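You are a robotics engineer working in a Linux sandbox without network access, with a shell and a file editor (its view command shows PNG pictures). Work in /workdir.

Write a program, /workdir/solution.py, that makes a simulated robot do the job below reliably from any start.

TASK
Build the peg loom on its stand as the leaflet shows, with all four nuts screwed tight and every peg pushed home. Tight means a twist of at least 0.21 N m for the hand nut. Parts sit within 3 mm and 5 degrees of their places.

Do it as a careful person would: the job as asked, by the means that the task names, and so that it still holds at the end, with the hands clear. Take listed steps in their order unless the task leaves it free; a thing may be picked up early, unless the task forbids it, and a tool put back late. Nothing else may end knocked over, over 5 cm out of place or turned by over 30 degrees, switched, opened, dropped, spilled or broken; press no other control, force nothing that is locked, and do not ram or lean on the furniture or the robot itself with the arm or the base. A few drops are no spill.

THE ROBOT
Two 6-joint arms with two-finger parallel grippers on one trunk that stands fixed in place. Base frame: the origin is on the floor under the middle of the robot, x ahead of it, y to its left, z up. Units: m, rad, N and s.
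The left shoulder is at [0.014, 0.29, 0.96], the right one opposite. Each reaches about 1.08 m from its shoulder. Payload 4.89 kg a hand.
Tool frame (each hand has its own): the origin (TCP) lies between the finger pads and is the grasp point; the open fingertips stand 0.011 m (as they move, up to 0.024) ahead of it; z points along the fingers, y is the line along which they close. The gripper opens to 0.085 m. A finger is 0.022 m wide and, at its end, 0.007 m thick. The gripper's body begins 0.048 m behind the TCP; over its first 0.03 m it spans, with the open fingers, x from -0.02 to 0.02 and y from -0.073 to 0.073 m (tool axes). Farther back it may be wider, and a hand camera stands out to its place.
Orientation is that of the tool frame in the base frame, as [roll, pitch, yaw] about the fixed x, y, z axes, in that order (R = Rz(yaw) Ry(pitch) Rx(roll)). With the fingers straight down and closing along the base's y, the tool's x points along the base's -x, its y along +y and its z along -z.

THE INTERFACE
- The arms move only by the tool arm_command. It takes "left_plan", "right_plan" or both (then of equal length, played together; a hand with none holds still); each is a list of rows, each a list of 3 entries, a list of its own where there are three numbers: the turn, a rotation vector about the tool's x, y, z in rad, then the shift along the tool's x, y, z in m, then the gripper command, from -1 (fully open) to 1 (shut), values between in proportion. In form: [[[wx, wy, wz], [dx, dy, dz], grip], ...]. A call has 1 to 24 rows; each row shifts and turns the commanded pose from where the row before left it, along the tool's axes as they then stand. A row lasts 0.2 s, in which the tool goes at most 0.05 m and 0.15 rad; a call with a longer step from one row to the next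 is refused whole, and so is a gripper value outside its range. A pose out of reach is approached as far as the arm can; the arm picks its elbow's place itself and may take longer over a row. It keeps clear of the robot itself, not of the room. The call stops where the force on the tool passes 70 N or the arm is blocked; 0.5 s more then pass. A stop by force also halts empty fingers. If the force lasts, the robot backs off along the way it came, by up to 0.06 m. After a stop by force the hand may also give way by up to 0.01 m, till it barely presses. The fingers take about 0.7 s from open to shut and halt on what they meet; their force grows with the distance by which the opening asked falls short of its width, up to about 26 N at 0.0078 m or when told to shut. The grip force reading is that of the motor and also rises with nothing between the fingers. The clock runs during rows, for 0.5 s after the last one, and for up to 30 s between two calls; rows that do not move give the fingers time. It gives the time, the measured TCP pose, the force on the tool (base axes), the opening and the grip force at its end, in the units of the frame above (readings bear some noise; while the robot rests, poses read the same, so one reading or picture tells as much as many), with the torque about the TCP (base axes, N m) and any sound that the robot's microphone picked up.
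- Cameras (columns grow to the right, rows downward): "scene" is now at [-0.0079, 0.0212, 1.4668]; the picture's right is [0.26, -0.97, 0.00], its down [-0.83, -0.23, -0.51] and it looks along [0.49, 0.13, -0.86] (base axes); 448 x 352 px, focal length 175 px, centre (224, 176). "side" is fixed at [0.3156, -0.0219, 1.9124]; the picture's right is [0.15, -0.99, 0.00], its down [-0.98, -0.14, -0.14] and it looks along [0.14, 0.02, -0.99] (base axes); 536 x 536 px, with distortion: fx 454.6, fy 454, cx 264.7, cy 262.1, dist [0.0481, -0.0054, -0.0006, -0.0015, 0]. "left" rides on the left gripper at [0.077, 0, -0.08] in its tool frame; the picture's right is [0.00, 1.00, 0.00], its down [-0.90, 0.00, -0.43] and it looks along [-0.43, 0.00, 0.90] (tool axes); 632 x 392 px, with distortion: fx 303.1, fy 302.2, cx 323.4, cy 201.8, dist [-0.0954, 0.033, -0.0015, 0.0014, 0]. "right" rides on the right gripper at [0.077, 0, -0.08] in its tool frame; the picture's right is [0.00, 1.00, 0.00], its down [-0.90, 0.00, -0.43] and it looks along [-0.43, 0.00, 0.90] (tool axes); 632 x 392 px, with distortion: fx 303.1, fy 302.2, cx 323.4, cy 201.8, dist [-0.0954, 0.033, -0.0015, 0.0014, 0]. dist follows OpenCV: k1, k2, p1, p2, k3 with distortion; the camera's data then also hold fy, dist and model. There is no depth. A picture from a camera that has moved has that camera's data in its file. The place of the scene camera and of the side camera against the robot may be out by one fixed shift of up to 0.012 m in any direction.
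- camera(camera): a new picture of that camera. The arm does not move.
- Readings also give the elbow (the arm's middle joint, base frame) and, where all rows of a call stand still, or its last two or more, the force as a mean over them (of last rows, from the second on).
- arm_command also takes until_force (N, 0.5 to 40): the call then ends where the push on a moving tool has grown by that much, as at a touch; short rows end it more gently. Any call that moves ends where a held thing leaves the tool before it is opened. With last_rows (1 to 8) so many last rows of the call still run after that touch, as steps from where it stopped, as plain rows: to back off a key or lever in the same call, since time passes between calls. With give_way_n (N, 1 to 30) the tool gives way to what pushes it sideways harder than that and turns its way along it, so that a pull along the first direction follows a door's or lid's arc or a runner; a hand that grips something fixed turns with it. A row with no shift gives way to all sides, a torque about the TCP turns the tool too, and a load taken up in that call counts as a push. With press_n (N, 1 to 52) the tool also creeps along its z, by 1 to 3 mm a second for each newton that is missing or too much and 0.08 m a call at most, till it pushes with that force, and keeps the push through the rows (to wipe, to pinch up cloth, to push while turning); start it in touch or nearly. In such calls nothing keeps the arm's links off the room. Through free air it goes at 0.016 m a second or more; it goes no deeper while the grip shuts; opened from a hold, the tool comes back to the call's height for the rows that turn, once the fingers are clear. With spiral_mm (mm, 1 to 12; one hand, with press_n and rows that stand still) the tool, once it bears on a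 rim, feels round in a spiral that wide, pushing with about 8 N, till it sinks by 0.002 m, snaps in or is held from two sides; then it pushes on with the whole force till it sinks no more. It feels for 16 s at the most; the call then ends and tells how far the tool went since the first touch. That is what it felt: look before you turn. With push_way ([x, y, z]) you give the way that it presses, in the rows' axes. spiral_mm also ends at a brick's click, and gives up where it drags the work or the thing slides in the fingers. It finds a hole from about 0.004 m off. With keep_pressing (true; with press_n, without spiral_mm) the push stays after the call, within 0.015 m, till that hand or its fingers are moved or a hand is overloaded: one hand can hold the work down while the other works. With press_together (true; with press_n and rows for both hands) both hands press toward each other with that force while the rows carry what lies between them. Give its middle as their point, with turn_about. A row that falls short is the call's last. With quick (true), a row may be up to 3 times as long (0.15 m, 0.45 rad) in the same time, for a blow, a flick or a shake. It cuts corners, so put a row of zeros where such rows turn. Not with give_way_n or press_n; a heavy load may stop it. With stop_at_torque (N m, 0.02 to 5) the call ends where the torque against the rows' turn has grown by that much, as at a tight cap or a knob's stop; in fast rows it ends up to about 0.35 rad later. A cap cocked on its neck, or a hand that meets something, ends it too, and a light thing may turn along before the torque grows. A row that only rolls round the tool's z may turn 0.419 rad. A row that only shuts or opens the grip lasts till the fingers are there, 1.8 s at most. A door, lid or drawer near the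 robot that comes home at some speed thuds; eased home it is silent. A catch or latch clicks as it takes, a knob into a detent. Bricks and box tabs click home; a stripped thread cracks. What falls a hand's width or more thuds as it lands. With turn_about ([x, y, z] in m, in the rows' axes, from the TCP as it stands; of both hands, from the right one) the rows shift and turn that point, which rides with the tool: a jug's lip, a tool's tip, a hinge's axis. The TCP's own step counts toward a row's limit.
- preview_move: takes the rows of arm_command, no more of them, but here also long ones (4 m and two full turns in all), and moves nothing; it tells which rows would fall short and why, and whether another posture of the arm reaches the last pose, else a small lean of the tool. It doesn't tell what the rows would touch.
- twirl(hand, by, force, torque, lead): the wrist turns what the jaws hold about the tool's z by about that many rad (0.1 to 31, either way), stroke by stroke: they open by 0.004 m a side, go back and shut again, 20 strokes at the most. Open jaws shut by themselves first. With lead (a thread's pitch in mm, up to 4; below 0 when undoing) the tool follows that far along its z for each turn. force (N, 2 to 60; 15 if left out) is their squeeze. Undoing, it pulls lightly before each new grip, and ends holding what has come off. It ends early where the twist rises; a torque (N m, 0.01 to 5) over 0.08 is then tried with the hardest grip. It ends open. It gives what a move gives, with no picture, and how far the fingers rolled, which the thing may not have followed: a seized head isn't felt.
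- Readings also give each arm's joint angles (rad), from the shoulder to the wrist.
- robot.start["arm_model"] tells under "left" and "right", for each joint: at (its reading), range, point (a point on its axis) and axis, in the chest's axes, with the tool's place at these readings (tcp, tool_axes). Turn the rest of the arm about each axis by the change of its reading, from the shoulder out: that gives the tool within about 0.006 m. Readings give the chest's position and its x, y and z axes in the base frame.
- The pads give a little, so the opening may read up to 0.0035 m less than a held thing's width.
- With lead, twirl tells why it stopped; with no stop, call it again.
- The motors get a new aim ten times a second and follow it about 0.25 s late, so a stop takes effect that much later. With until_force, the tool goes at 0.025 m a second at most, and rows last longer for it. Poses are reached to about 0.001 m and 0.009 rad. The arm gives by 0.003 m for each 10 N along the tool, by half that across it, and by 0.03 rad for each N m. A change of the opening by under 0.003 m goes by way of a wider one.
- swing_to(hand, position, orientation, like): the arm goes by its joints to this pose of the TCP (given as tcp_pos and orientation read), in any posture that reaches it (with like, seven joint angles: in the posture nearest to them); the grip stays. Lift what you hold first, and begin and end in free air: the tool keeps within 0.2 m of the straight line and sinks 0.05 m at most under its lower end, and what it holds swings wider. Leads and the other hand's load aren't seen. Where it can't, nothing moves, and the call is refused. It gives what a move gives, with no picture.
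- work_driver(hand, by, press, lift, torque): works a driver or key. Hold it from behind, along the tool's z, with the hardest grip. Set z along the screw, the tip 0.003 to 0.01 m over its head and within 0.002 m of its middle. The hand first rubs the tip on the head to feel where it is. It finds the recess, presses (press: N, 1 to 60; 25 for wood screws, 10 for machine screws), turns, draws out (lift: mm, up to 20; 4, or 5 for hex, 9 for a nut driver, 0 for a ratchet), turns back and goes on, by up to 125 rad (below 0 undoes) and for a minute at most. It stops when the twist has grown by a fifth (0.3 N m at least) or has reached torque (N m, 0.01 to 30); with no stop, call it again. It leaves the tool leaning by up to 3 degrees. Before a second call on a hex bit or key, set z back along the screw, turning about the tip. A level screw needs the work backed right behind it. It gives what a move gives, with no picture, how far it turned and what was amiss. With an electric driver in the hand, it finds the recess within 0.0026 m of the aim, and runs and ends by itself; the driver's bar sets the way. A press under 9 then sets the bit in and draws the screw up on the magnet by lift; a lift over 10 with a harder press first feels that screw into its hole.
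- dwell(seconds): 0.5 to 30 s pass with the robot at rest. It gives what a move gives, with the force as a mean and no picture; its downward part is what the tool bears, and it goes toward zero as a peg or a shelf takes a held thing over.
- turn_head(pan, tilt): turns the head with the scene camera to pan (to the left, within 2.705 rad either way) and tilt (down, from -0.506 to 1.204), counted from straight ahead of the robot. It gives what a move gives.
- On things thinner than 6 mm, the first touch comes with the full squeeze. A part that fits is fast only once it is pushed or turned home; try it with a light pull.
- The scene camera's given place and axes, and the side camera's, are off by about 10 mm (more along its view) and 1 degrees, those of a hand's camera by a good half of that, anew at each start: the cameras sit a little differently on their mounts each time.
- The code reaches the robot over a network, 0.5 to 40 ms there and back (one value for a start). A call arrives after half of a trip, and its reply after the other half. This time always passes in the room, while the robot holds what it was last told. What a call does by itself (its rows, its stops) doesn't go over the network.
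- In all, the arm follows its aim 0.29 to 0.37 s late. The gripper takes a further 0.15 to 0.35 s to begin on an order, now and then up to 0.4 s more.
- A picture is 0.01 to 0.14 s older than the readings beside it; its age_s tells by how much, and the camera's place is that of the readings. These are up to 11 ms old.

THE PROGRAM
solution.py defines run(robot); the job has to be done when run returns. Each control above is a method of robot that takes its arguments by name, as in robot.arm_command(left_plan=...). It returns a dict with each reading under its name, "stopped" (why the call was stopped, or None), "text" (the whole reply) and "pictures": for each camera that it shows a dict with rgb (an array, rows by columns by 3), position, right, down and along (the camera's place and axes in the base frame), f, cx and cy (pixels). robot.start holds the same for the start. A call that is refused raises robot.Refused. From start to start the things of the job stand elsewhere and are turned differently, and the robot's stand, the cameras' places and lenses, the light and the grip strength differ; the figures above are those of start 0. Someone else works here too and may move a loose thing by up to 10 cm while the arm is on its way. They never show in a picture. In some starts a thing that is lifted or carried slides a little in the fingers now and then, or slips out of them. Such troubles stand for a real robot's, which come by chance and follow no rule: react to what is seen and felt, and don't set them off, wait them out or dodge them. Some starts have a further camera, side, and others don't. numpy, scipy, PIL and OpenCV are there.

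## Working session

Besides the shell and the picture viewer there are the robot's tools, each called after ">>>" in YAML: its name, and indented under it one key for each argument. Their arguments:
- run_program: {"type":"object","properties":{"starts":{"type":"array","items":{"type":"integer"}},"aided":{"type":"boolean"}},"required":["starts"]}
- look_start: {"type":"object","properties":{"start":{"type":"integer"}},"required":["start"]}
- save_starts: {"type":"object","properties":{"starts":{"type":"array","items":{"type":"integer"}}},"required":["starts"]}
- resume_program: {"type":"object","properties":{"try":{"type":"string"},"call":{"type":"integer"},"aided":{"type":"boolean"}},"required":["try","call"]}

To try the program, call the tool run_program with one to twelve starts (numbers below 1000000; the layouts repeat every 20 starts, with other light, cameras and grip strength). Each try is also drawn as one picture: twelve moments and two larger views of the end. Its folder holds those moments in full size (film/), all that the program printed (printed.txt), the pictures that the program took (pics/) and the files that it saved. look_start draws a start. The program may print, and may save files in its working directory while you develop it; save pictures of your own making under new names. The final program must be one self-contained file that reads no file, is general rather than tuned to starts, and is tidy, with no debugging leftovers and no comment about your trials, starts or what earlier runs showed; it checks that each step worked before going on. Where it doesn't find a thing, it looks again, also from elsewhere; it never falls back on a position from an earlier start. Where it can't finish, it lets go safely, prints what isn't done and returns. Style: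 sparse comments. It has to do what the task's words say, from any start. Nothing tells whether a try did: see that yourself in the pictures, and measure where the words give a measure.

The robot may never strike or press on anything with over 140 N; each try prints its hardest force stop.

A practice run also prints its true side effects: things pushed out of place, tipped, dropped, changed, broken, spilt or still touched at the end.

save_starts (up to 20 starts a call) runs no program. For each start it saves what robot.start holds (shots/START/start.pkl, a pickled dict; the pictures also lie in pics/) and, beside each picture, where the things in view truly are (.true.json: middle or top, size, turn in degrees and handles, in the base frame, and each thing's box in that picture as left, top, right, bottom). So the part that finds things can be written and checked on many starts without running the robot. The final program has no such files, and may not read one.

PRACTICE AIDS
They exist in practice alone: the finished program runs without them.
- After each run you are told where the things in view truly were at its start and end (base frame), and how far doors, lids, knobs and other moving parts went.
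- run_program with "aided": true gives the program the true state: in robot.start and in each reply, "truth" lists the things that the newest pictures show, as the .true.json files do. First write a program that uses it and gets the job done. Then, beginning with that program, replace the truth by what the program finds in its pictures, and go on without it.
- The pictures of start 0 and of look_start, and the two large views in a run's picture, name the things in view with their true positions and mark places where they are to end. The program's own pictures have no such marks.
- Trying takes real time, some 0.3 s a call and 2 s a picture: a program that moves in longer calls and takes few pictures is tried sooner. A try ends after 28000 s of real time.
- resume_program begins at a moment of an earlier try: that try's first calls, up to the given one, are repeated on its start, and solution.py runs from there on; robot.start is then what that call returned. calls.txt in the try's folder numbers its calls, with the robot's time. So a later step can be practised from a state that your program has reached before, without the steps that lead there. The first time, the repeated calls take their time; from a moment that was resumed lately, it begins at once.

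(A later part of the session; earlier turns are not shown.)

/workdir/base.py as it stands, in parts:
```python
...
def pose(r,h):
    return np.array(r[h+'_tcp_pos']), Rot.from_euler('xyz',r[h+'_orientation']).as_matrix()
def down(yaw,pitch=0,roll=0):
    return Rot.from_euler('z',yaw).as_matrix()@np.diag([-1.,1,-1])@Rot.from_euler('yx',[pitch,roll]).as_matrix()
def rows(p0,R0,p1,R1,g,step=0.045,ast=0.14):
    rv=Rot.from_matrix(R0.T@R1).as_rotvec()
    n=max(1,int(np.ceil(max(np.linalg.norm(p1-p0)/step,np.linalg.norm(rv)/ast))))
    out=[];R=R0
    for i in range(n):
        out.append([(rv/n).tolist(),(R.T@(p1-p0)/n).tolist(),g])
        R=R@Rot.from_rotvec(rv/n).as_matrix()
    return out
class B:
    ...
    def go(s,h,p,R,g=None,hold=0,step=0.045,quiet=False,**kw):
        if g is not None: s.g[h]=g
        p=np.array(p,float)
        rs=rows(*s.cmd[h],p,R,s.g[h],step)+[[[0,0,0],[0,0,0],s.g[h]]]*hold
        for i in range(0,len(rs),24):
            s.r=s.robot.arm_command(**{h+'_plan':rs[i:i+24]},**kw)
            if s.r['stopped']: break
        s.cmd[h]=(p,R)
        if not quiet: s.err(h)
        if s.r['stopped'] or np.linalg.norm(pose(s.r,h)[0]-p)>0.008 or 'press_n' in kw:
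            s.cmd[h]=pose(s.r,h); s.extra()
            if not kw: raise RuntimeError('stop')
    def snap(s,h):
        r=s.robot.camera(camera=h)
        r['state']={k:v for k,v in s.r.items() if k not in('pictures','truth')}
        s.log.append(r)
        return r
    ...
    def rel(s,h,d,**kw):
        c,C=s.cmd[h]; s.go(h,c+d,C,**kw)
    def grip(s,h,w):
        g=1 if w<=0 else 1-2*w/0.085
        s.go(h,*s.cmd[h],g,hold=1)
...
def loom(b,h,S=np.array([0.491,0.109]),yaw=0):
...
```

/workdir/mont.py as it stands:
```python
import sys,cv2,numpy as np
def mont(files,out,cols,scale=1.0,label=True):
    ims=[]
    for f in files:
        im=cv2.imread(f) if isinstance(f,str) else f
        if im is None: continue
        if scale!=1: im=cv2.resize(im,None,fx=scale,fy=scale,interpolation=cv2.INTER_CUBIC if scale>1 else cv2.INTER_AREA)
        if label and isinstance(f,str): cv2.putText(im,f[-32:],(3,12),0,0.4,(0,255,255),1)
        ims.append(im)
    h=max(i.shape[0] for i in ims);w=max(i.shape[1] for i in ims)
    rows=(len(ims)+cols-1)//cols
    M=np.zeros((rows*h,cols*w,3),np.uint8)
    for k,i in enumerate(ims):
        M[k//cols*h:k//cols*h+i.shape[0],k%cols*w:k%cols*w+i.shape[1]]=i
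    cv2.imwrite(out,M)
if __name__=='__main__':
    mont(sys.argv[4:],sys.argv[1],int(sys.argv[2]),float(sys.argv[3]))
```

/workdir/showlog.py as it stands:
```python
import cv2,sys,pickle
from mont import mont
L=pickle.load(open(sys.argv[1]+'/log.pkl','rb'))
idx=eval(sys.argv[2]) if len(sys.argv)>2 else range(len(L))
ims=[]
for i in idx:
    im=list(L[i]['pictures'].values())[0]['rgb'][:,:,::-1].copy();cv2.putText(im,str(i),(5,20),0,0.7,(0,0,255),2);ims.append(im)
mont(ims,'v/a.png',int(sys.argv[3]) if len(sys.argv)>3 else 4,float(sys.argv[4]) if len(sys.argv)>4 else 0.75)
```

>>> resume_program:
  try: "010_start0"
  call: 212
  aided: true

```text
start 0: the program ran to its end; ended at 574 s after 93 calls; force stops 0; side effects: loom peg8 is still touched; picture: runs/012_start0/film.png
truly, at the start (base frame, m): loom stand middle [0.492, 0.11, 0.773], turned -90.0 degrees; notched rail middle [0.504, 0.284, 0.749], turned 168.0 degrees; peg bar middle [0.444, 0.354, 0.749], turned -2.0 degrees; lease rod middle [0.301, 0.163, 0.758], turned -89.0 degrees; warp peg middle [0.302, -0.248, 0.76], turned -75.0 degrees; warp peg middle [0.655, -0.158, 0.76], turned -60.0 degrees; warp peg middle [0.378, -0.239, 0.76], turned -24.0 degrees; warp peg middle [0.275, -0.198, 0.76], turned -45.0 degrees; warp peg middle [0.421, -0.181, 0.76], turned 166.0 degrees; notched rail middle [0.507, 0.426, 0.749], turned 2.0 degrees; peg bar middle [0.452, 0.495, 0.749], turned 10.0 degrees; lease rod middle [0.345, 0.164, 0.758], turned -89.0 degrees; warp peg middle [0.641, -0.195, 0.76], turned 171.0 degrees; warp peg middle [0.606, -0.256, 0.76], turned -65.0 degrees; warp peg middle [0.436, -0.255, 0.76], turned -75.0 degrees; warp peg middle [0.373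, -0.16, 0.76], turned 7.0 degrees
truly, at the end (base frame, m): loom stand middle [0.489, 0.107, 0.773], turned -91.0 degrees; notched rail middle [0.491, 0.207, 0.769], turned 179.0 degrees; peg bar middle [0.57, 0.107, 0.787], turned 89.0 degrees; lease rod middle [0.463, 0.106, 0.775], turned -91.0 degrees; warp peg middle [0.655, -0.158, 0.76], turned -60.0 degrees; warp peg middle [0.275, -0.198, 0.76], turned -45.0 degrees; notched rail middle [0.487, 0.007, 0.769], turned -1.0 degrees; peg bar middle [0.408, 0.109, 0.787], turned 89.0 degrees; lease rod middle [0.515, 0.109, 0.775], turned -91.0 degrees; warp peg middle [0.641, -0.195, 0.76], turned 171.0 degrees; warp peg middle [0.606, -0.256, 0.76], turned -65.0 degrees; warp peg middle [0.571, 0.104, 0.815], turned 7.0 degrees; hand nut middle [0.294, 0.009, 0.749], turned -90.0 degrees; hand nut middle [0.3, -0.127, 0.749], turned -107.0 degrees; hand nut middle [0.405, 0.009, 0.805], turned 152.0 degrees; hand nut middle [0.409, 0.209, 0.805], turned 41.0 degrees
.15, 0.06, -0.04]
 left [0.4624 0.107  0.7844] err [0.3 1.2 3.5] [ 0.   0.6 -1.6] False 538.9 w 0.0294 0.1 F [-0.1, 0.2, -0.9] [0.01, -0.02, 0.0]
 left [0.4624 0.107  0.8844] err [-0.7  0.9  2.9] [ 0.   0.6 -1.6] False 540.4 w 0.0294 0.0 F [0.0, -0.6, -0.1] [-0.02, 0.0, 0.03]
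   truth [('loom stand', [0.489, 0.107, 0.773], -91.0, 0), ('lease rod', [0.463, 0.106, 0.775], -91.0, 0), ('lease rod', [0.515, 0.109, 0.775], -91.0, 0)]
 left [0.4  0.5  0.95] err [ 0.9 -1.5  1.4] [-1.6 -2.  -1.6] False 543.7 w 0.0294 0.1 F [-0.3, -0.6, -0.4] [0.0, 0.01, 0.02]
 right [ 0.373 -0.16   0.9  ] err [1.5 0.9 1.9] [ 2.  -2.6  1.8] False 547.2 w 0.0306 0.0 F [0.4, 0.1, 0.2] [0.03, 0.02, -0.03]
 right [ 0.373 -0.16   0.815] err [-0.7 -1.6 -0.7] [ 0.  -2.6  1.8] False 548.5 w 0.0306 0.0 F [0.2, -0.4, 0.5] [0.0, -0.02, 0.0]
   fine 3 [ 0.1 -0.3 -0.4] [-2.   2.6 -1.8]
 right [ 0.3721 -0.1602  0.7796] err [3.5 2.9 0.3] [ 0.  -2.6  1.8] False 554.9 w 0.0306 0.0 F [-0.4, 0.4, -0.1] [0.0, 0.02, 0.01]
 right [ 0.3721 -0.1602  0.7796] err [3.4 2.9 0.4] [ 2.  -2.6  1.8] False 556.4 w 0.0128 25.8 F [0.0, 0.4, -0.4] [-0.01, 0.05, 0.01]
 right [ 0.3721 -0.1602  0.8796] err [1.7 3.  1.3] [ 2.  -2.6  1.8] False 557.9 w 0.0128 26.6 F [0.9, 0.1, 0.0] [-0.02, 0.02, -0.03]
 right [0.5713 0.1062 0.88  ] err [ 0.1  2.4 -1.3] [-2.  -1.6  1.4] False 560.4 w 0.0128 25.8 F [0.4, -0.6, -0.7] [0.01, 0.0, 0.01]
 right [0.5713 0.1062 0.84  ] err [ 0.5  1.1 -0.7] [-2.  -1.6  1.4] False 561.5 w 0.0128 25.8 F [0.1, -0.4, 0.7] [0.01, 0.01, 0.01]
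   fine 3 [ 0.3  0.1 -0.1] [ 2.   1.6 -1.4]
 right [0.5704 0.1044 0.8382] err [1.2 2.  0.2] [-2.  -1.6  1.4] False 566.0 w 0.0128 26.3 F [0.1, -0.2, -0.2] [0.0, 0.0, 0.01]
 right [0.5704 0.1044 0.8362] err [1.2 2.  0. ] [-2.  -1.6  1.4] False 567.2 w 0.0128 25.7 F [0.3, -0.8, -0.2] [-0.01, 0.03, -0.01]
 right [0.5704 0.1044 0.8342] err [1.1 2.  1.5] [-2.  -1.6  1.4] False 568.5 w 0.0128 25.2 F [-0.4, 0.5, 3.3] [-0.01, 0.02, 0.02]
 right [0.5704 0.1044 0.8322] err [1.1 2.  3.4] [-2.1 -3.6  1.4] False 569.8 w 0.0128 26.3 F [1.1, -0.7, 8.3] [-0.07, -0.03, 0.03]
 right [0.5704 0.1044 0.8302] err [0.9 2.1 5.4] [-2.1 -6.6  1.4] False 571.0 w 0.0128 25.9 F [0.4, 0.0, 10.3] [-0.06, -0.01, 0.0]
 right [0.5704 0.1044 0.8282] err [0.9 2.2 7.4] [-2.1 -6.6  1.4] False 572.3 w 0.0128 25.7 F [0.1, -0.5, 14.7] [-0.09, 0.02, -0.01]
 right [0.5704 0.1044 0.8262] err [1.1 2.7 8.9] [-0.1 -6.6  1.4] False 573.6 w 0.0128 26.1 F [-1.0, -1.0, 17.3] [-0.09, 0.04, -0.02]
   >> []
ABORT stop
```

```bash
cd /workdir; cut -c1-190 runs/012_start0/printed.txt | head -70; python3 showlog.py runs/012_start0 "range(0,14)" 4 0.75
```

```text
[0.4608, 0.4604, 1.057] [0.4686, 0.1081, 0.9015]
loom (0.4892676896744222+0.10759738928464842j) -1.0084321695108038 8 0.0010648914058058873
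 right [ 0.45 -0.25  0.95] err [ 2.1 -1.7  0.7] [-6.6 -5.  -1.6] False 466.9 w 0.0422 0.1 F [-0.3, -0.4, -0.1] [0.01, -0.01, -0.03]
 left [0.345 0.164 0.93 ] err [-0.4 -2.1  0.2] [-2.   0.6  1.3] False 470.4 w 0.03 0.0 F [0.3, -0.1, 0.2] [-0.01, -0.02, 0.02]
 left [0.345 0.164 0.8  ] err [-1.3 -0.7  0.9] [-0.   0.6  0.3] False 471.9 w 0.03 0.1 F [-0.6, -0.2, 0.4] [0.01, -0.04, 0.01]
   fine 3 [0.2 0.5 0.1] [ 2.  -0.6 -0.3]
 left [0.3447 0.1632 0.7712] err [ 0.8 -1.   0.2] [-0.   0.6  0.3] False 478.0 w 0.03 0.0 F [-0.1, 0.7, 0.3] [0.0, 0.0, 0.05]
 left [0.3447 0.1632 0.7712] err [ 0.8 -1.1  0.2] [-0.   0.6  0.3] False 479.4 w 0.0118 25.3 F [0.3, 0.0, -0.6] [0.0, 0.01, -0.04]
 left [0.3447 0.1632 0.8612] err [ 0.8  0.1 -2. ] [-0.   0.6  1.3] False 480.7 w 0.0118 25.1 F [-0.5, 1.2, 0.7] [-0.03, 0.03, -0.01]
 left [0.5153 0.1071 0.86  ] err [ 0.1 -0.4  1.1] [-0.1 -3.6 -1.6] False 482.4 w 0.0118 25.8 F [-0.5, 0.6, 0.0] [0.01, 0.02, -0.01]
 left [0.5153 0.1071 0.805 ] err [-2.2  1.2 -2.7] [-0.1 -3.6  0.4] False 483.7 w 0.0118 25.9 F [1.2, 0.3, 0.8] [0.01, -0.03, 0.0]
   fine 3 [-0.5  0.5 -0.4] [ 0.1  3.6 -0.4]
 left [0.5156 0.1073 0.8033] err [-0.1  0.2  0.1] [-0.1 -3.6  0.4] False 489.3 w 0.0118 25.5 F [0.4, 0.2, -0.3] [-0.02, 0.0, -0.03]
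 left [0.5156 0.1073 0.8013] err [ 0.1 -0.3  0.1] [-0.1 -3.6  0.4] False 490.5 w 0.0118 25.8 F [0.3, 0.0, 0.5] [-0.01, 0.0, 0.0]
 left [0.5156 0.1073 0.7993] err [-0.  -0.3  0.1] [-0.1 -3.6  0.4] False 491.8 w 0.0118 25.6 F [-0.5, -1.0, 0.4] [0.0, -0.01, -0.03]
 left [0.5156 0.1073 0.7973] err [ 0.1 -0.3  0.1] [-0.1 -3.6  0.4] False 493.1 w 0.0118 25.4 F [0.7, -0.4, -0.7] [-0.01, -0.02, 0.01]
 left [0.5156 0.1073 0.7953] err [ 0.1 -0.4 -0. ] [-0.1 -3.6  0.4] False 494.4 w 0.0118 26.2 F [-0.5, -0.5, -0.1] [-0.01, 0.0, 0.0]
 left [0.5156 0.1073 0.7933] err [ 0.4 -0.5  1.2] [-2.  -1.6 -1.6] False 495.6 w 0.0118 26.2 F [-2.3, 0.1, 2.7] [0.02, -0.01, -0.04]
 left [0.5156 0.1073 0.7913] err [-0.5  0.7  0.3] [-2.  -1.6 -1.6] False 496.9 w 0.0118 26.1 F [-2.7, -0.5, -0.5] [-0.08, 0.03, -0.06]
 left [0.5156 0.1073 0.7893] err [-0.5 -0.3 -0.3] [-2.  -1.6 -1.6] False 498.1 w 0.0118 25.3 F [-1.3, 0.5, -0.1] [0.01, 0.02, -0.06]
 left [0.5156 0.1073 0.7873] err [-0.5 -0.3  1.3] [-0.  -1.6 -1.6] False 499.4 w 0.0118 25.9 F [-4.3, -0.5, 3.6] [0.06, 0.05, -0.02]
 left [0.5156 0.1073 0.7853] err [-0.4 -0.3  3.3] [-0.  -1.6 -1.6] False 500.7 w 0.0118 25.5 F [-5.3, 1.3, 11.3] [0.04, 0.07, -0.05]
 left [0.5156 0.1073 0.7853] err [-0.6 -0.2  3.3] [-0.1 -3.6 -1.6] False 502.6 w 0.0294 0.0 F [0.0, -0.3, -0.3] [0.0, 0.0, -0.01]
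 left [0.5156 0.1073 0.8853] err [-1.6  0.3  0.6] [-0.1 -3.6 -1.6] False 504.1 w 0.0294 0.0 F [0.6, 0.7, -0.8] [-0.01, 0.03, 0.03]
   truth [('loom stand', [0.489, 0.107, 0.773], -91.0, 0), ('lease rod', [0.301, 0.163, 0.758], -89.0, 0), ('lease rod', [0.515, 0.109, 0.775], -91.0, 0)]
 left [0.301 0.163 0.93 ] err [-0.3  4.7 -0.7] [ 1.1 -3.6 -1.7] False 506.3 w 0.0294 0.0 F [-0.5, -1.0, 0.7] [0.0, -0.02, 0.01]
 left [0.301 0.163 0.8  ] err [2.4 1.6 1.4] [ 1.1 -3.6 -1.7] False 507.8 w 0.0294 0.1 F [-0.4, 0.4, 0.5] [-0.02, -0.03, 0.05]
   fine 3 [0.5 0.1 0.6] [-1.1  3.6  1.7]
 left [0.3    0.1626 0.7708] err [ 1.9  2.  -0.1] [ 1.1 -3.6 -1.7] False 513.9 w 0.0294 0.1 F [0.2, -0.8, 0.8] [0.01, -0.01, -0.01]
 left [0.3    0.1626 0.7708] err [ 1.9  2.  -0.2] [ 1.1 -3.6 -1.7] False 515.6 w 0.0115 25.9 F [0.0, 0.2, -1.0] [0.01, -0.03, 0.01]
 left [0.3    0.1626 0.8608] err [ 4.9 -1.4 -0.1] [ 1.1 -3.6 -1.7] False 516.9 w 0.0115 25.8 F [0.5, -0.5, 0.3] [0.0, 0.01, 0.04]
 left [0.4633 0.1081 0.86  ] err [ 2.7 -1.3 -1.3] [-2.   0.6 -1.6] False 518.6 w 0.0115 26.0 F [0.0, 0.4, -0.4] [-0.01, -0.01, 0.01]
 left [0.4633 0.1081 0.805 ] err [ 2.2  0.6 -1.2] [-2.   0.6 -1.6] False 519.8 w 0.0115 24.9 F [-0.6, -0.5, -0.4] [0.0, -0.02, 0.02]
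   fine 3 [ 0.7 -0.2  0.6] [ 2.  -0.6 -0.4]
 left [0.4624 0.107  0.8024] err [0.  1.5 0.2] [-2.   0.6  0.4] False 525.4 w 0.0115 26.2 F [0.2, -0.8, 0.5] [0.02, 0.02, -0.04]
 left [0.4624 0.107  0.8004] err [1.  1.3 0.1] [-2.   0.6  0.4] False 526.7 w 0.0115 25.9 F [-0.3, 0.6, -1.0] [0.0, 0.03, -0.02]
 left [0.4624 0.107  0.7984] err [ 0.3  1.  -1. ] [-2.   0.6  0.4] False 528.0 w 0.0115 26.0 F [0.7, -0.7, -0.4] [0.0, 0.0, 0.02]
 left [0.4624 0.107  0.7964] err [ 0.2  1.1 -0. ] [-2.   0.6  0.4] False 529.2 w 0.0115 26.3 F [0.0, 0.1, 0.2] [0.0, 0.02, -0.02]
 left [0.4624 0.107  0.7944] err [ 0.1  1.1 -0.1] [-2.   0.6 -1.6] False 530.5 w 0.0115 26.0 F [-0.2, -0.7, -0.1] [0.02, 0.04, 0.0]
 left [0.4624 0.107  0.7924] err [ 0.4  0.3 -0.1] [-2.   0.6 -1.6] False 531.8 w 0.0115 25.4 F [0.1, 0.0, 0.1] [0.01, -0.01, 0.01]
 left [0.4624 0.107  0.7904] err [ 0.4  0.2 -0.1] [-2.   0.6 -1.6] False 533.0 w 0.0115 26.0 F [0.4, 0.5, -0.2] [0.01, 0.0, -0.03]
 left [0.4624 0.107  0.7884] err [0.1 1.1 0.1] [-2.   0.6 -1.6] False 534.3 w 0.0115 25.7 F [0.4, -0.3, -0.8] [0.0, -0.02, -0.08]
 left [0.4624 0.107  0.7864] err [0.2 1.1 1.6] [ 0.   0.6 -1.6] False 535.6 w 0.0115 26.2 F [-0.8, 0.5, 5.2] [-0.02, 0.0, 0.04]
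 left [0.4624 0.107  0.7844] err [0.4 1.2 3.4] [-0.  -1.6 -1.6] False 536.8 w 0.0115 26.2 F [-0.9, 0.9, 8.1] [0.15, 0.06, -0.04]
 left [0.4624 0.107  0.7844] err [0.3 1.2 3.5] [ 0.   0.6 -1.6] False 538.9 w 0.0294 0.1 F [-0.1, 0.2, -0.9] [0.01, -0.02, 0.0]
 left [0.4624 0.107  0.8844] err [-0.7  0.9  2.9] [ 0.   0.6 -1.6] False 540.4 w 0.0294 0.0 F [0.0, -0.6, -0.1] [-0.02, 0.0, 0.03]
   truth [('loom stand', [0.489, 0.107, 0.773], -91.0, 0), ('lease rod', [0.463, 0.106, 0.775], -91.0, 0), ('lease rod', [0.515, 0.109, 0.775], -91.0, 0)]
 left [0.4  0.5  0.95] err [ 0.9 -1.5  1.4] [-1.6 -2.  -1.6] False 543.7 w 0.0294 0.1 F [-0.3, -0.6, -0.4] [0.0, 0.01, 0.02]
 right [ 0.373 -0.16   0.9  ] err [1.5 0.9 1.9] [ 2.  -2.6  1.8] False 547.2 w 0.0306 0.0 F [0.4, 0.1, 0.2] [0.03, 0.02, -0.03]
 right [ 0.373 -0.16   0.815] err [-0.7 -1.6 -0.7] [ 0.  -2.6  1.8] False 548.5 w 0.0306 0.0 F [0.2, -0.4, 0.5] [0.0, -0.02, 0.0]
   fine 3 [ 0.1 -0.3 -0.4] [-2.   2.6 -1.8]
 right [ 0.3721 -0.1602  0.7796] err [3.5 2.9 0.3] [ 0.  -2.6  1.8] False 554.9 w 0.0306 0.0 F [-0.4, 0.4, -0.1] [0.0, 0.02, 0.01]
 right [ 0.3721 -0.1602  0.7796] err [3.4 2.9 0.4] [ 2.  -2.6  1.8] False 556.4 w 0.0128 25.8 F [0.0, 0.4, -0.4] [-0.01, 0.05, 0.01]
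 right [ 0.3721 -0.1602  0.8796] err [1.7 3.  1.3] [ 2.  -2.6  1.8] False 557.9 w 0.0128 26.6 F [0.9, 0.1, 0.0] [-0.02, 0.02, -0.03]
 right [0.5713 0.1062 0.88  ] err [ 0.1  2.4 -1.3] [-2.  -1.6  1.4] False 560.4 w 0.0128 25.8 F [0.4, -0.6, -0.7] [0.01, 0.0, 0.01]
 right [0.5713 0.1062 0.84  ] err [ 0.5  1.1 -0.7] [-2.  -1.6  1.4] False 561.5 w 0.0128 25.8 F [0.1, -0.4, 0.7] [0.01, 0.01, 0.01]
   fine 3 [ 0.3  0.1 -0.1] [ 2.   1.6 -1.4]
 right [0.5704 0.1044 0.8382] err [1.2 2.  0.2] [-2.  -1.6  1.4] False 566.0 w 0.0128 26.3 F [0.1, -0.2, -0.2] [0.0, 0.0, 0.01]
 right [0.5704 0.1044 0.8362] err [1.2 2.  0. ] [-2.  -1.6  1.4] False 567.2 w 0.0128 25.7 F [0.3, -0.8, -0.2] [-0.01, 0.03, -0.01]
 right [0.5704 0.1044 0.8342] err [1.1 2.  1.5] [-2.  -1.6  1.4] False 568.5 w 0.0128 25.2 F [-0.4, 0.5, 3.3] [-0.01, 0.02, 0.02]
 right [0.5704 0.1044 0.8322] err [1.1 2.  3.4] [-2.1 -3.6  1.4] False 569.8 w 0.0128 26.3 F [1.1, -0.7, 8.3] [-0.07, -0.03, 0.03]
 right [0.5704 0.1044 0.8302] err [0.9 2.1 5.4] [-2.1 -6.6  1.4] False 571.0 w 0.0128 25.9 F [0.4, 0.0, 10.3] [-0.06, -0.01, 0.0]
 right [0.5704 0.1044 0.8282] err [0.9 2.2 7.4] [-2.1 -6.6  1.4] False 572.3 w 0.0128 25.7 F [0.1, -0.5, 14.7] [-0.09, 0.02, -0.01]
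 right [0.5704 0.1044 0.8262] err [1.1 2.7 8.9] [-0.1 -6.6  1.4] False 573.6 w 0.0128 26.1 F [-1.0, -1.0, 17.3] [-0.09, 0.04, -0.02]
   >> []
ABORT stop
```

View /workdir/v/a.png

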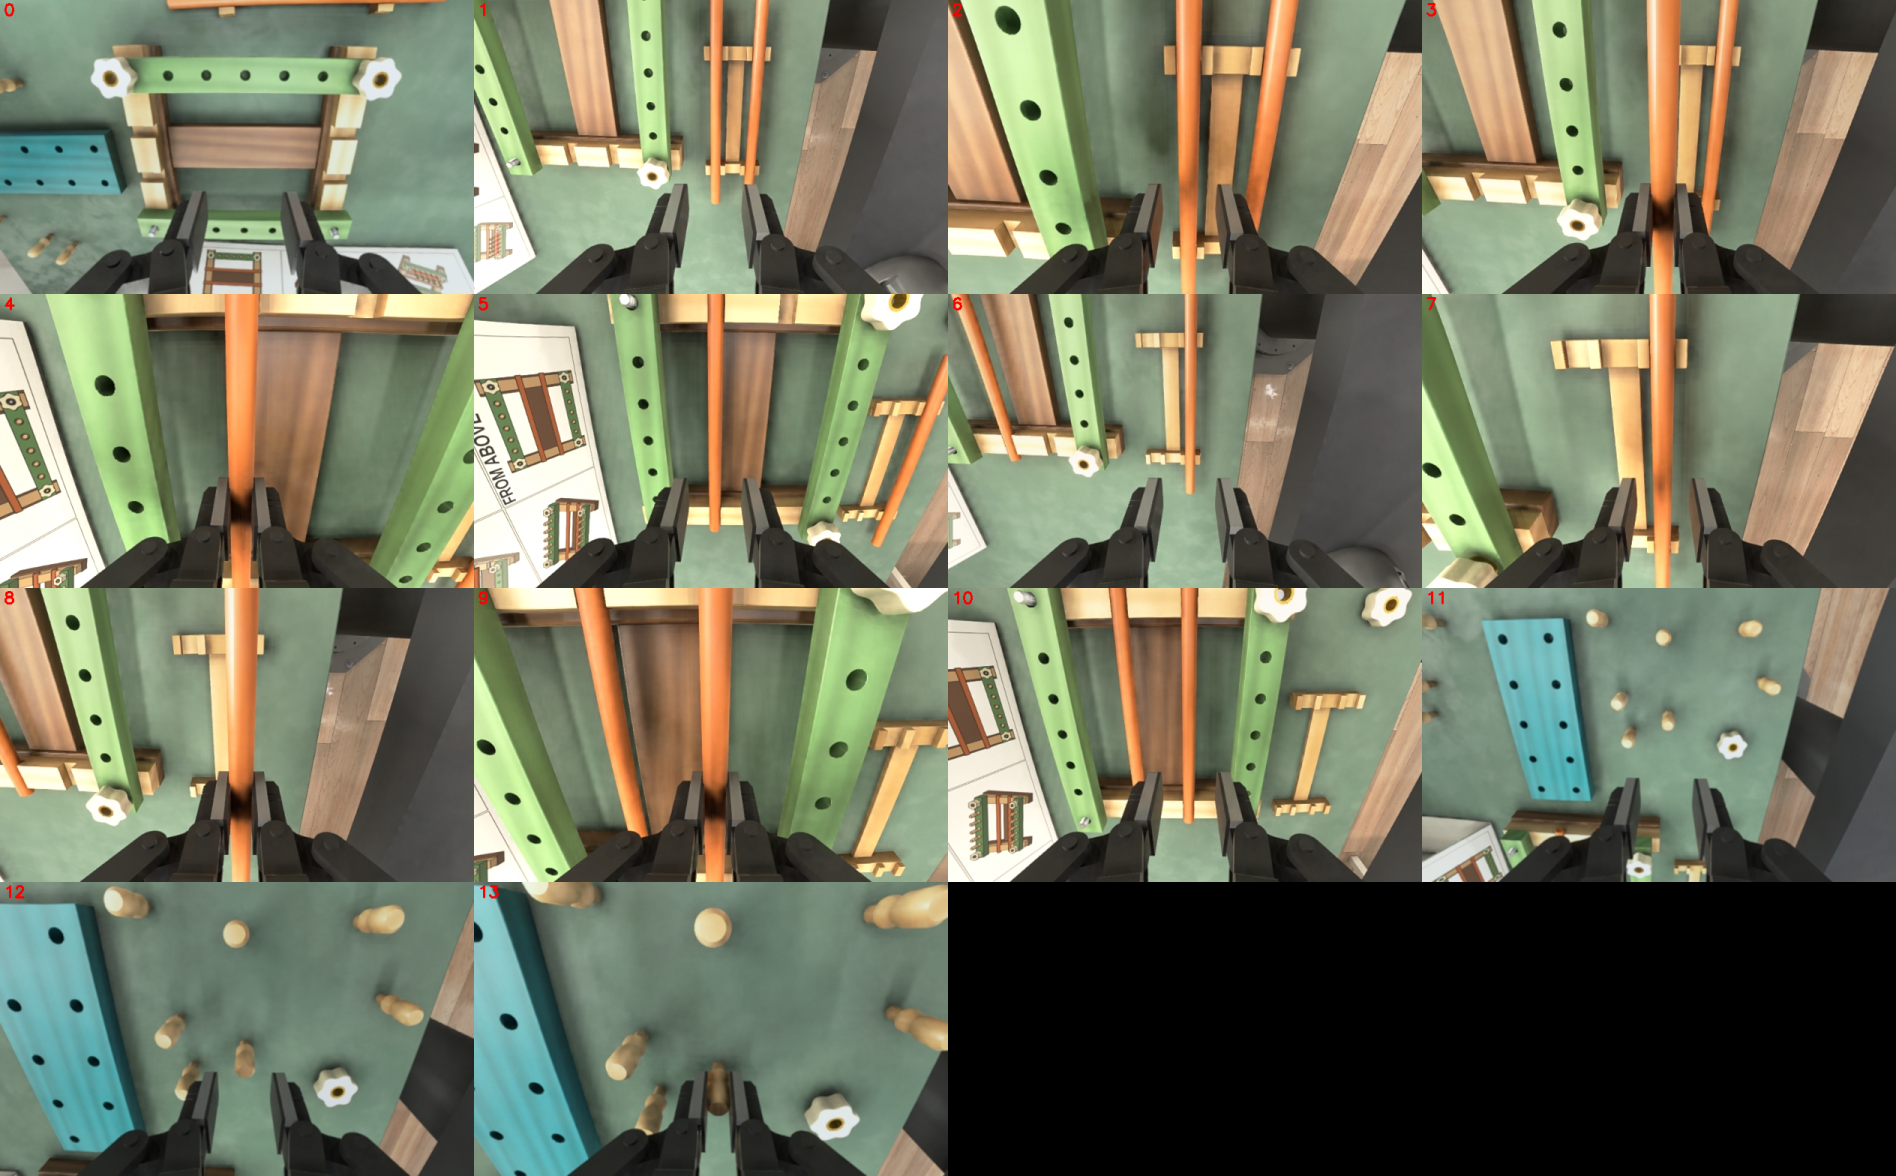

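```bash
cd /workdir; grep -n "camera" runs/012_start0/calls.txt | tail -5; cat base.py > solution.py; cat >> solution.py <<'E'
def main(b,robot):
    h='right'
    rec=[]
    B.err=lambda s,h,tag='':None
    def note(tag):
        rec.append((tag,b.cmd[h],pose(b.r,h),b.r[h+'_joint angles'],b.r['time_s']))
    rng=np.random.default_rng(1)
    R=down(np.radians(90))
    for k in range(6):
        c=np.array([0.37,-0.16,0.93])+rng.uniform(-1,1,3)*[0.08,0.08,0.0]
        R=down(rng.uniform(-1.5,1.5))
        b.go(h,c,R,hold=0);note('big')
        b.go(h,c,R,hold=0);note('hold')
        b.go(h,c,R,hold=4);note('hold5')
        b.rel(h,[0,0,-0.03],**({'until_force':6} if k%2 else {}));note('down30'+'u'*(k%2))
        b.rel(h,[0,0,0]);note('hold')
        b.rel(h,[0,0,-0.03],step=0.004,**({'until_force':6} if k%2 else {}));note('slow30'+'u'*(k%2))
        for j in range(4):
            b.rel(h,[0,0,-0.002]);note('d2')
        for j in range(3):
            b.rel(h,[0.001,0,0]);note('x1')
        for j in range(3):
            b.rel(h,[-0.001,0,0]);note('-x1')
    pickle.dump(rec,open('rec.pkl','wb'))
E
```

```text
281:281 547.2 s camera
287:287 552.8 s camera
290:290 556.4 s camera
292:292 557.9 s camera
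298:298 564.7 s camera
```

>>> run_program:
  starts: [0]
  aided: true

```text
start 0: the program ran to its end; ended at 109 s after 96 calls; force stops 0; side effects: none; picture: runs/013_start0/film.png
truly, at the start (base frame, m): loom stand middle [0.492, 0.11, 0.773], turned -90.0 degrees; notched rail middle [0.504, 0.284, 0.749], turned 168.0 degrees; peg bar middle [0.444, 0.354, 0.749], turned -2.0 degrees; lease rod middle [0.301, 0.163, 0.758], turned -89.0 degrees; warp peg middle [0.302, -0.248, 0.76], turned -75.0 degrees; warp peg middle [0.655, -0.158, 0.76], turned -60.0 degrees; warp peg middle [0.378, -0.239, 0.76], turned -24.0 degrees; warp peg middle [0.275, -0.198, 0.76], turned -45.0 degrees; warp peg middle [0.421, -0.181, 0.76], turned 166.0 degrees; notched rail middle [0.507, 0.426, 0.749], turned 2.0 degrees; peg bar middle [0.452, 0.495, 0.749], turned 10.0 degrees; lease rod middle [0.345, 0.164, 0.758], turned -89.0 degrees; warp peg middle [0.641, -0.195, 0.76], turned 171.0 degrees; warp peg middle [0.606, -0.256, 0.76], turned -65.0 degrees; warp peg middle [0.436, -0.255, 0.76], turned -75.0 degrees; warp peg middle [0.373, -0.16, 0.76], turned 7.0 degrees
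truly, at the end (base frame, m): loom stand middle [0.492, 0.11, 0.773], turned -90.0 degrees; notched rail middle [0.504, 0.284, 0.749], turned 168.0 degrees; peg bar middle [0.444, 0.354, 0.749], turned -2.0 degrees; lease rod middle [0.301, 0.163, 0.758], turned -89.0 degrees; warp peg middle [0.302, -0.248, 0.76], turned -75.0 degrees; warp peg middle [0.655, -0.158, 0.76], turned -60.0 degrees; warp peg middle [0.378, -0.239, 0.76], turned -24.0 degrees; warp peg middle [0.275, -0.198, 0.76], turned -45.0 degrees; warp peg middle [0.421, -0.181, 0.76], turned 166.0 degrees; notched rail middle [0.507, 0.426, 0.749], turned 2.0 degrees; peg bar middle [0.452, 0.495, 0.749], turned 10.0 degrees; lease rod middle [0.345, 0.164, 0.758], turned -89.0 degrees; warp peg middle [0.641, -0.195, 0.76], turned 171.0 degrees; warp peg middle [0.606, -0.256, 0.76], turned -65.0 degrees; warp peg middle [0.436, -0.255, 0.76], turned -75.0 degrees; warp peg middle [0.373, -0.16, 0.76], turned 7.0 degrees
```

```bash
cd /workdir; cat > kin.py <<'E'
import numpy as np,pickle
from scipy.spatial.transform import Rotation as Rot
np.set_printoptions(precision=1,suppress=True,linewidth=170)
class K:
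    def __init__(s,start,h):
        m=start['arm_model'][h];k=[0,1,3,4,5,6]
        s.at=np.array(m['at'])[k];s.P=np.array(m['point'])[k];s.A=np.array(m['axis'])[k];s.A/=np.linalg.norm(s.A,axis=1)[:,None]
        s.t=np.array(m['tcp']);s.T=np.array(m['tool_axes']).T;s.c=np.array(start['chest position']);s.C=np.array(start['chest axes']).T
    def fk(s,q):
        R=s.C.copy();t=s.c.copy();ax=[];pt=[]
        for i in range(6):
            ax.append(R@s.A[i]);pt.append(R@s.P[i]+t)
            r=Rot.from_rotvec(s.A[i]*(q[i]-s.at[i])).as_matrix()
            t=t+R@(s.P[i]-r@s.P[i]);R=R@r
        p=R@s.t+t
        J=np.array([np.r_[np.cross(a,p-o),a] for a,o in zip(ax,pt)]).T
        return p,R@s.T,J
if __name__=='__main__':
    st=pickle.load(open('shots/0/start.pkl','rb'));k=K(st,'right')
    rec=pickle.load(open('runs/013_start0/rec.pkl','rb'));last=None
    for tag,(c,C),(p,R),q,t in rec[:64]:
        q=np.array(q)[[0,1,3,4,5,6]];f,F,J=k.fk(q)
        e=np.r_[p-c,Rot.from_matrix(R@C.T).as_rotvec()]
        dq=np.linalg.solve(J,e);qc=q-dq
        print('%8s'%tag,e[:3]*1e3,'\tdq',dq*1e3,'\tmove',np.round((qc-last)*1e3) if last is not None else '','fk',(f-p)*1e3);last=qc
E
python3 kin.py
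```

```text
     big [-4.5  0.2 -1.9] 	dq [ 6.3 -4.4 10.6  7.4  1.1  6.6] 	move  fk [0.1 0.3 0.7]
    hold [-4.1 -0.1 -1.8] 	dq [ 3.9 -5.1 11.1  7.7 -1.2  5.3] 	move [-1. -0.  1. -0. -2.  1.] fk [-0.5  0.1  0.1]
   hold5 [-4.1 -0.2 -1.8] 	dq [ 3.7 -5.3 11.3  7.7 -1.2  5.1] 	move [ 0.  0. -0. -0.  0.  0.] fk [-0.5  0.2  0.1]
  down30 [-0.1  0.1 -0.9] 	dq [-1.1  1.2  1.7  3.1 -2.6  1.3] 	move [-0. 51. 43. 92.  1. -1.] fk [-0.4 -0.2 -0.6]
    hold [-0.1  0.1 -1.2] 	dq [-0.3  1.4  2.9  6.  -1.2  2.1] 	move [-1. -0. -1.  1. -1. -1.] fk [0.4 0.3 0.1]
  slow30 [ 1.1  0.4 -1. ] 	dq [-1.1  3.7 -0.3  5.1 -1.2  1.3] 	move [ 1. 56. 36. 92.  0.  1.] fk [0.2 0.5 0.7]
      d2 [ 1.   0.4 -0.3] 	dq [-1.   2.1 -0.9  2.9 -1.2  1.4] 	move [-0.  5.  3.  7. -0. -0.] fk [0.3 0.5 0.4]
      d2 [ 0.8  0.3 -0.4] 	dq [-0.9  1.9 -0.2  3.3 -1.2  1.4] 	move [-0.  4.  2.  5.  0. -0.] fk [-0.1  0.2  0.1]
      d2 [ 1.1  0.4 -0.4] 	dq [-1.1  2.5 -1.   3.2 -1.2  1.3] 	move [ 0.  4.  3.  7. -0.  0.] fk [-0.3  0.2 -0.1]
      d2 [-0.1  0.  -0.2] 	dq [-0.5 -0.4  1.8  3.1 -1.2  1.8] 	move [-1.  5.  2.  7.  0.  0.] fk [-0.   0.1 -0.4]
      x1 [-0.2  0.3  0. ] 	dq [ 0.2 -0.4  1.1  2.4 -1.2  2.6] 	move [-1.  2. -2. -1.  0. -2.] fk [-0.2  0.2 -0.5]
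      x1 [-0.1  0.6 -0.1] 	dq [ 0.7  0.4  0.5  2.5 -1.2  3. ] 	move [-0.  0. -1. -0. -0. -0.] fk [-0.5  0.4 -0.1]
      x1 [ 0.   0.  -0.2] 	dq [-0.6 -0.2  1.6  3.  -1.2  1.7] 	move [-3.  1. -1. -0.  0. -3.] fk [-0.2 -0.3 -0. ]
     -x1 [ 0.3 -0.3 -0.1] 	dq [-1.6 -0.4  1.5  2.7 -1.2  0.8] 	move [ 3. -1.  2.  2. -0.  3.] fk [-0.6  0.4 -0.2]
     -x1 [-0.2  0.4 -0.5] 	dq [ 0.4  0.8  1.5  3.9 -1.2  2.8] 	move [ 0. -1.  1. -1. -0.  0.] fk [-0.2  0.1 -0.2]
     -x1 [-0.2 -0.1 -0.3] 	dq [-0.6 -0.5  2.2  3.4 -1.2  1.8] 	move [ 2. -3.  1.  0. -0.  2.] fk [-0.1  0.6  0.6]
     big [ 0.3  0.3 -2.2] 	dq [ 1.2  3.2  5.5 12.9  1.1  1.3] 	move [-162. -341.  105. -236.    2. 1456.] fk [-0.  -0.6  0.2]
    hold [ 0.3  0.4 -2.2] 	dq [ 1.7  4.2  4.3 11.2  1.4 -2.1] 	move [ 1.  1.  0.  2. -0.  3.] fk [-0.2 -0.  -0. ]
   hold5 [ 0.3  0.4 -2.2] 	dq [ 1.7  4.2  4.3 11.2  1.4 -2.1] 	move [0. 0. 0. 0. 0. 0.] fk [-0.2 -0.  -0. ]
 down30u [-0.6  0.1 -3.3] 	dq [ 1.8  5.   7.6 15.2  1.4 -2. ] 	move [ -0.  57.  49. 106.  -0.  -0.] fk [ 0.3  0.1 -0. ]
    hold [-0.8  0.1 -3.1] 	dq [ 2.   4.1  7.6 14.4  1.4 -1.8] 	move [-0. -1. -0. -1. -0. -0.] fk [0.2 0.  0.3]
 slow30u [-0.5 -0.1  0.5] 	dq [ 1.1 -3.1  1.9  1.5  1.4 -2.7] 	move [  1.  68.  46. 113.  -0.  -1.] fk [-0.5  0.1 -0.4]
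      d2 [-0.7 -0.3  0.1] 	dq [ 0.8 -2.9  3.2  2.9  1.4 -3. ] 	move [0. 5. 1. 7. 0. 0.] fk [0.1 0.4 0.3]
      d2 [-0.5 -0.1 -0.9] 	dq [ 1.1  0.4  3.8  6.9  1.4 -2.7] 	move [-0.  4.  2.  7.  0. -0.] fk [0.3 0.4 0.8]
      d2 [-0.7  0.6 -0.8] 	dq [3.2 1.1 2.9 6.6 1.5 1.4] 	move [-1.  6.  3.  9. -0. -0.] fk [0.7 0.1 0.4]
      d2 [-0.5  0.7 -0.7] 	dq [ 3.3  1.4  2.3  6.3  1.4 -0.5] 	move [-0.  5.  4.  7.  0.  2.] fk [ 0.2 -0.1  0.2]
      x1 [ 0.5  0.3 -0.8] 	dq [ 1.2  3.   1.2  6.8  1.4 -2.6] 	move [-1.  2. -2.  0.  0. -2.] fk [ 0.2 -0.1  0.1]
      x1 [ 0.5  0.4 -0.9] 	dq [ 1.5  3.4  1.2  7.2  1.4 -2.4] 	move [-0.  2. -2. -0. -0. -0.] fk [0.  0.1 0.2]
      x1 [ 0.7  0.1 -0.8] 	dq [ 0.5  3.   1.2  6.8  1.4 -3.4] 	move [-3.  1. -1.  0.  0. -2.] fk [ 0.2 -0.5  0.2]
     -x1 [ 0.5  0.7 -0.8] 	dq [2.3 3.7 0.6 6.9 1.4 0.4] 	move [ 2. -2.  2. -0. -0. -1.] fk [ 0.  -0.2  0.1]
     -x1 [ 0.6  0.6 -0.8] 	dq [ 1.9  3.7  0.5  6.9  1.4 -1.9] 	move [ 0. -2.  2. -0.  0.  2.] fk [ 0.1 -0.4  0.1]
     -x1 [ 0.4  1.1 -0.9] 	dq [3.4 4.5 0.2 7.3 1.5 1.6] 	move [ 1. -3.  2. -0. -0.  0.] fk [-0.2 -0.3  0.1]
     big [ 0.1  1.8 -0.1] 	dq [ 4.1  1.1  0.4  4.6 -1.4  4. ] 	move [-205. -163.  -91. -251.   -1. -592.] fk [0.1 0.4 0.5]
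    hold [-0.   1.9 -0.2] 	dq [ 6.7  2.1 -0.   5.   1.8  7.5] 	move [-1.  1. -2. -2.  1. -1.] fk [0.3 0.  0.5]
   hold5 [-0.   1.9 -0.2] 	dq [ 6.7  2.1 -0.   5.   1.8  7.5] 	move [0. 0. 0. 0. 0. 0.] fk [0.3 0.  0.5]
  down30 [ 0.2  1.  -0.8] 	dq [4.  3.1 0.8 5.8 1.7 4.8] 	move [ -1.  57.  50. 105.   0.  -0.] fk [ 0.2 -0.4  0.2]
    hold [ 0.1  1.  -0.7] 	dq [4.  2.2 1.5 6.6 1.7 4.9] 	move [-0. -1.  1.  1. -0. -0.] fk [-0.  -0.5  0.2]
  slow30 [ 0.1 -0.3  0.2] 	dq [ 0.3 -1.5  1.6  3.1  1.7  1.1] 	move [  3.  70.  45. 114.   0.  -0.] fk [-0.5  0.4 -0.1]
      d2 [-0.  -0.2  0.3] 	dq [ 0.6 -1.8  1.5  2.7  1.7  1.5] 	move [-0.  5.  2.  9. -0. -0.] fk [0.2 0.4 0.2]
      d2 [ 0.1 -0.2 -0.4] 	dq [0.6 0.2 2.3 5.5 1.7 1.4] 	move [0. 4. 2. 5. 0. 0.] fk [-0.   0.4  0.5]
      d2 [-0.  -0.2 -0.7] 	dq [0.6 0.8 2.9 6.6 1.7 1.5] 	move [-0.  4.  3. 10. -0. -0.] fk [0.2 0.4 0.7]
      d2 [-0.2 -0.1 -0.6] 	dq [1.  0.2 3.1 6.2 1.7 1.8] 	move [-0.  6.  3.  7. -0. -0.] fk [0.  0.2 0.4]
      x1 [-0.2 -0.  -0.6] 	dq [1.3 0.4 2.9 6.2 1.7 2.1] 	move [-0.  4. -2. -0.  0.  2.] fk [-0.3  0.2 -0.2]
      x1 [ 0.5  0.5 -0.7] 	dq [2.4 3.  1.  6.9 1.7 3.2] 	move [-1.  0. -3.  1. -0. -1.] fk [0.7 0.2 1. ]
      x1 [-0.4  0.5 -0.6] 	dq [2.8 0.6 2.7 6.3 1.7 3.6] 	move [-0.  2. -2.  1. -0. -0.] fk [0.6 0.2 0.9]
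     -x1 [-0.5  0.1 -0.3] 	dq [ 1.7 -1.   3.   5.   1.7  2.5] 	move [ 1. -0.  4.  1.  0.  1.] fk [-0.1  0.3 -0.2]
     -x1 [-0.5  0.1 -0.5] 	dq [ 1.7 -0.5  3.3  5.8  1.7  2.5] 	move [-0. -4.  1. -3. -0. -2.] fk [0.2 0.2 0.4]
     -x1 [-0.4 -0.3 -1.6] 	dq [ 0.5  2.1  5.1 10.1  1.7  1.3] 	move [-1. -3.  2. -1.  0.  1.] fk [ 0.1 -0.3  0.3]
     big [-0.1 -0.8 -1.7] 	dq [-1.8  2.2  2.5  2.1  0.1 -1.7] 	move [ 346.   -7. -217. -224.   -0.  600.] fk [-0.   0.1  0.3]
    hold [-0.1 -0.9 -1.8] 	dq [-2.9  1.9  3.   2.2 -1.4 -4.9] 	move [-1.  0. -1. -0. -0.  2.] fk [0.3 0.  0.4]
   hold5 [-0.1 -0.9 -1.8] 	dq [-2.9  1.9  3.   2.2 -1.4 -4.9] 	move [0. 0. 0. 0. 0. 0.] fk [0.3 0.  0.4]
 down30u [-1.5 -1.4 -1.2] 	dq [-2.4 -2.2  5.1  0.3 -1.4 -4.3] 	move [ 1. 53. 47. 98. -0. -1.] fk [-0.7  0.1 -0.4]
    hold [-1.5 -1.5 -1. ] 	dq [-2.6 -2.8  5.  -0.4 -1.4 -4.5] 	move [ 0. -1.  0.  1.  0.  0.] fk [-0.6  0.2  0.2]
 slow30u [ 1.2  1.7 -0.6] 	dq [ 1.3  6.9 -6.1 -1.8 -1.5 -0.7] 	move [ -1.  62.  39. 101.   0.  -1.] fk [-0.   0.2  0.3]
      d2 [ 1.1  1.5 -0.4] 	dq [ 1.   5.9 -5.8 -2.5 -1.5 -1. ] 	move [-2.  4.  3.  8. -0.  0.] fk [ 0.6 -0.3  0.5]
      d2 [ 0.1  1.1 -1.4] 	dq [ 1.3  5.8 -2.1  1.1 -1.5 -0.6] 	move [ 2.  5.  2.  6.  0. -0.] fk [-0.1  0.1  0.2]
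      d2 [ 0.9  1.4 -1.2] 	dq [ 1.   7.2 -4.3  0.2 -1.5 -0.9] 	move [-2.  5.  2.  6. -0.  0.] fk [ 0.3 -0.4  0.1]
      d2 [ 0.9  1.5 -1.4] 	dq [ 1.2  7.8 -4.3  0.8 -1.5 -0.7] 	move [-0.  4.  3.  8.  0. -0.] fk [ 0.4 -0.5  0.1]
      x1 [-0.1  0.2 -1.3] 	dq [-0.5  3.7 -0.2  0.8 -1.4 -2.4] 	move [ 1.  2. -2.  0. -0. -1.] fk [-0.   0.1  0.1]
      x1 [ 0.   0.8 -1.2] 	dq [ 0.7  4.7 -1.7  0.4 -1.4 -1.2] 	move [-1.  1. -1. -2.  0. -1.] fk [-0.8 -0.3 -0.3]
      x1 [ 0.3 -0.2 -1.3] 	dq [-1.8  3.7 -0.2  0.8 -1.4 -3.8] 	move [-1.  3. -3. -0. -0. -1.] fk [-0.1 -0.  -0.2]
     -x1 [ 1.2 -0.2 -1.3] 	dq [-2.9  5.1 -1.8  0.7 -1.4 -4.8] 	move [ 1. -1.  2.  2.  0.  1.] fk [ 0.4  0.2 -0. ]
     -x1 [ 0.4 -0.4 -1.2] 	dq [-3.8  2.7  0.6  1.  -3.6 -5.7] 	move [ 1. -4.  2. -0.  2.  3.] fk [ 0.9 -0.3  0.8]
     -x1 [ 0.3 -0.  -1.4] 	dq [-1.7  4.5 -1.  -0.1 -1.9 -3.6] 	move [ 2. -2.  4.  1. -2.  1.] fk [-0.2 -0.1  0.2]
```

```bash
cd /workdir; cat >> base.py <<'E'
def servo(b,h,p,R,tol=0.0004,n=5,**kw):
    p=np.array(p,float)
    for i in range(n):
        q,Q=pose(b.r,h);e=p-q
        if np.linalg.norm(e)<tol: break
        c,C=b.cmd[h]
        b.r=b.robot.arm_command(**{h+'_plan':rows(c,C,c+e,C,b.g[h])},**kw);b.cmd[h]=(c+e,C)
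        if b.r['stopped']: b.cmd[h]=pose(b.r,h);break
    return i
def show(b,h,tag,ref=0):
    q,Q=pose(b.r,h)
    print(tag,np.round((q-ref)*1000,1),'F',b.r[h+'_contact_force'],b.r[h+'_ft_torque'],b.r[h+'_width'],str(b.r['stopped'])[:50],[l for l in b.r['text'].split('\n') if 'sound' in l or 'hear' in l or 'click' in l])
E
cat base.py > solution.py; cat >> solution.py <<'E'
def main(b,robot):
    h='right'
    B.err=lambda s,h,tag='':None
    b.go(h,[0.49,0.11,0.92],down(0),g=0,hold=2)
    L,ly=loom(b,h,np.array([0.489,0.107]))
    for k,(peg,hole,off) in enumerate((((0.373,-0.16),(0.082,0),0),((0.421,-0.181),(0.082,0.031),0.001),((0.378,-0.239),(0.082,-0.031),0.002))):
        R=down(np.radians(0))
        b.go(h,[*peg,0.88],R,g=1-2*0.028/0.085,hold=1)
        b.go(h,[*peg,0.81],R); servo(b,h,[*peg,0.81],R,0.001)
        b.snap(h)
        servo(b,h,[*peg,0.783],R)
        b.grip(h,0);show(b,h,'grip',[*peg,0.74])
        b.snap(h)
        b.rel(h,[0,0,0.10],hold=1)
        R=down(np.pi/2+ly)
        c=np.r_[L(*hole),0.796+0.043]
        b.go(h,c+[0,0,0.04],R,hold=1)
        b.go(h,c+[0,0,0.002],R); servo(b,h,c+[off,0,0.002],R); show(b,h,'over',c)
        b.snap(h)
        for i in range(14):
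            q,Q=pose(b.r,h)
            free=np.linalg.norm(b.r[h+'_contact_force'])<2
            e=(c+[off,0,0]-q)*[1,1,0]*free*(i<2)
            b.rel(h,e+[0,0,-0.002],hold=1);show(b,h,'d',c)
            if abs(b.r[h+'_contact_force'][2])>25: break
        b.snap(h)
        b.cmd[h]=pose(b.r,h) if 0 else b.cmd[h]
        b.grip(h,0.028)
        b.rel(h,[0,0,0.08],hold=1)
        r=b.snap(h);print([t['centre'] for t in r['truth'] if t['name']=='warp peg' and t['centre'][2]>0.77])
E
sed -i 's/np.linalg.norm(pose(s.r,h)\[0\]-p)>0.008/np.linalg.norm(pose(s.r,h)[0]-p)>0.02/' solution.py base.py
```

```text
(no output)
```

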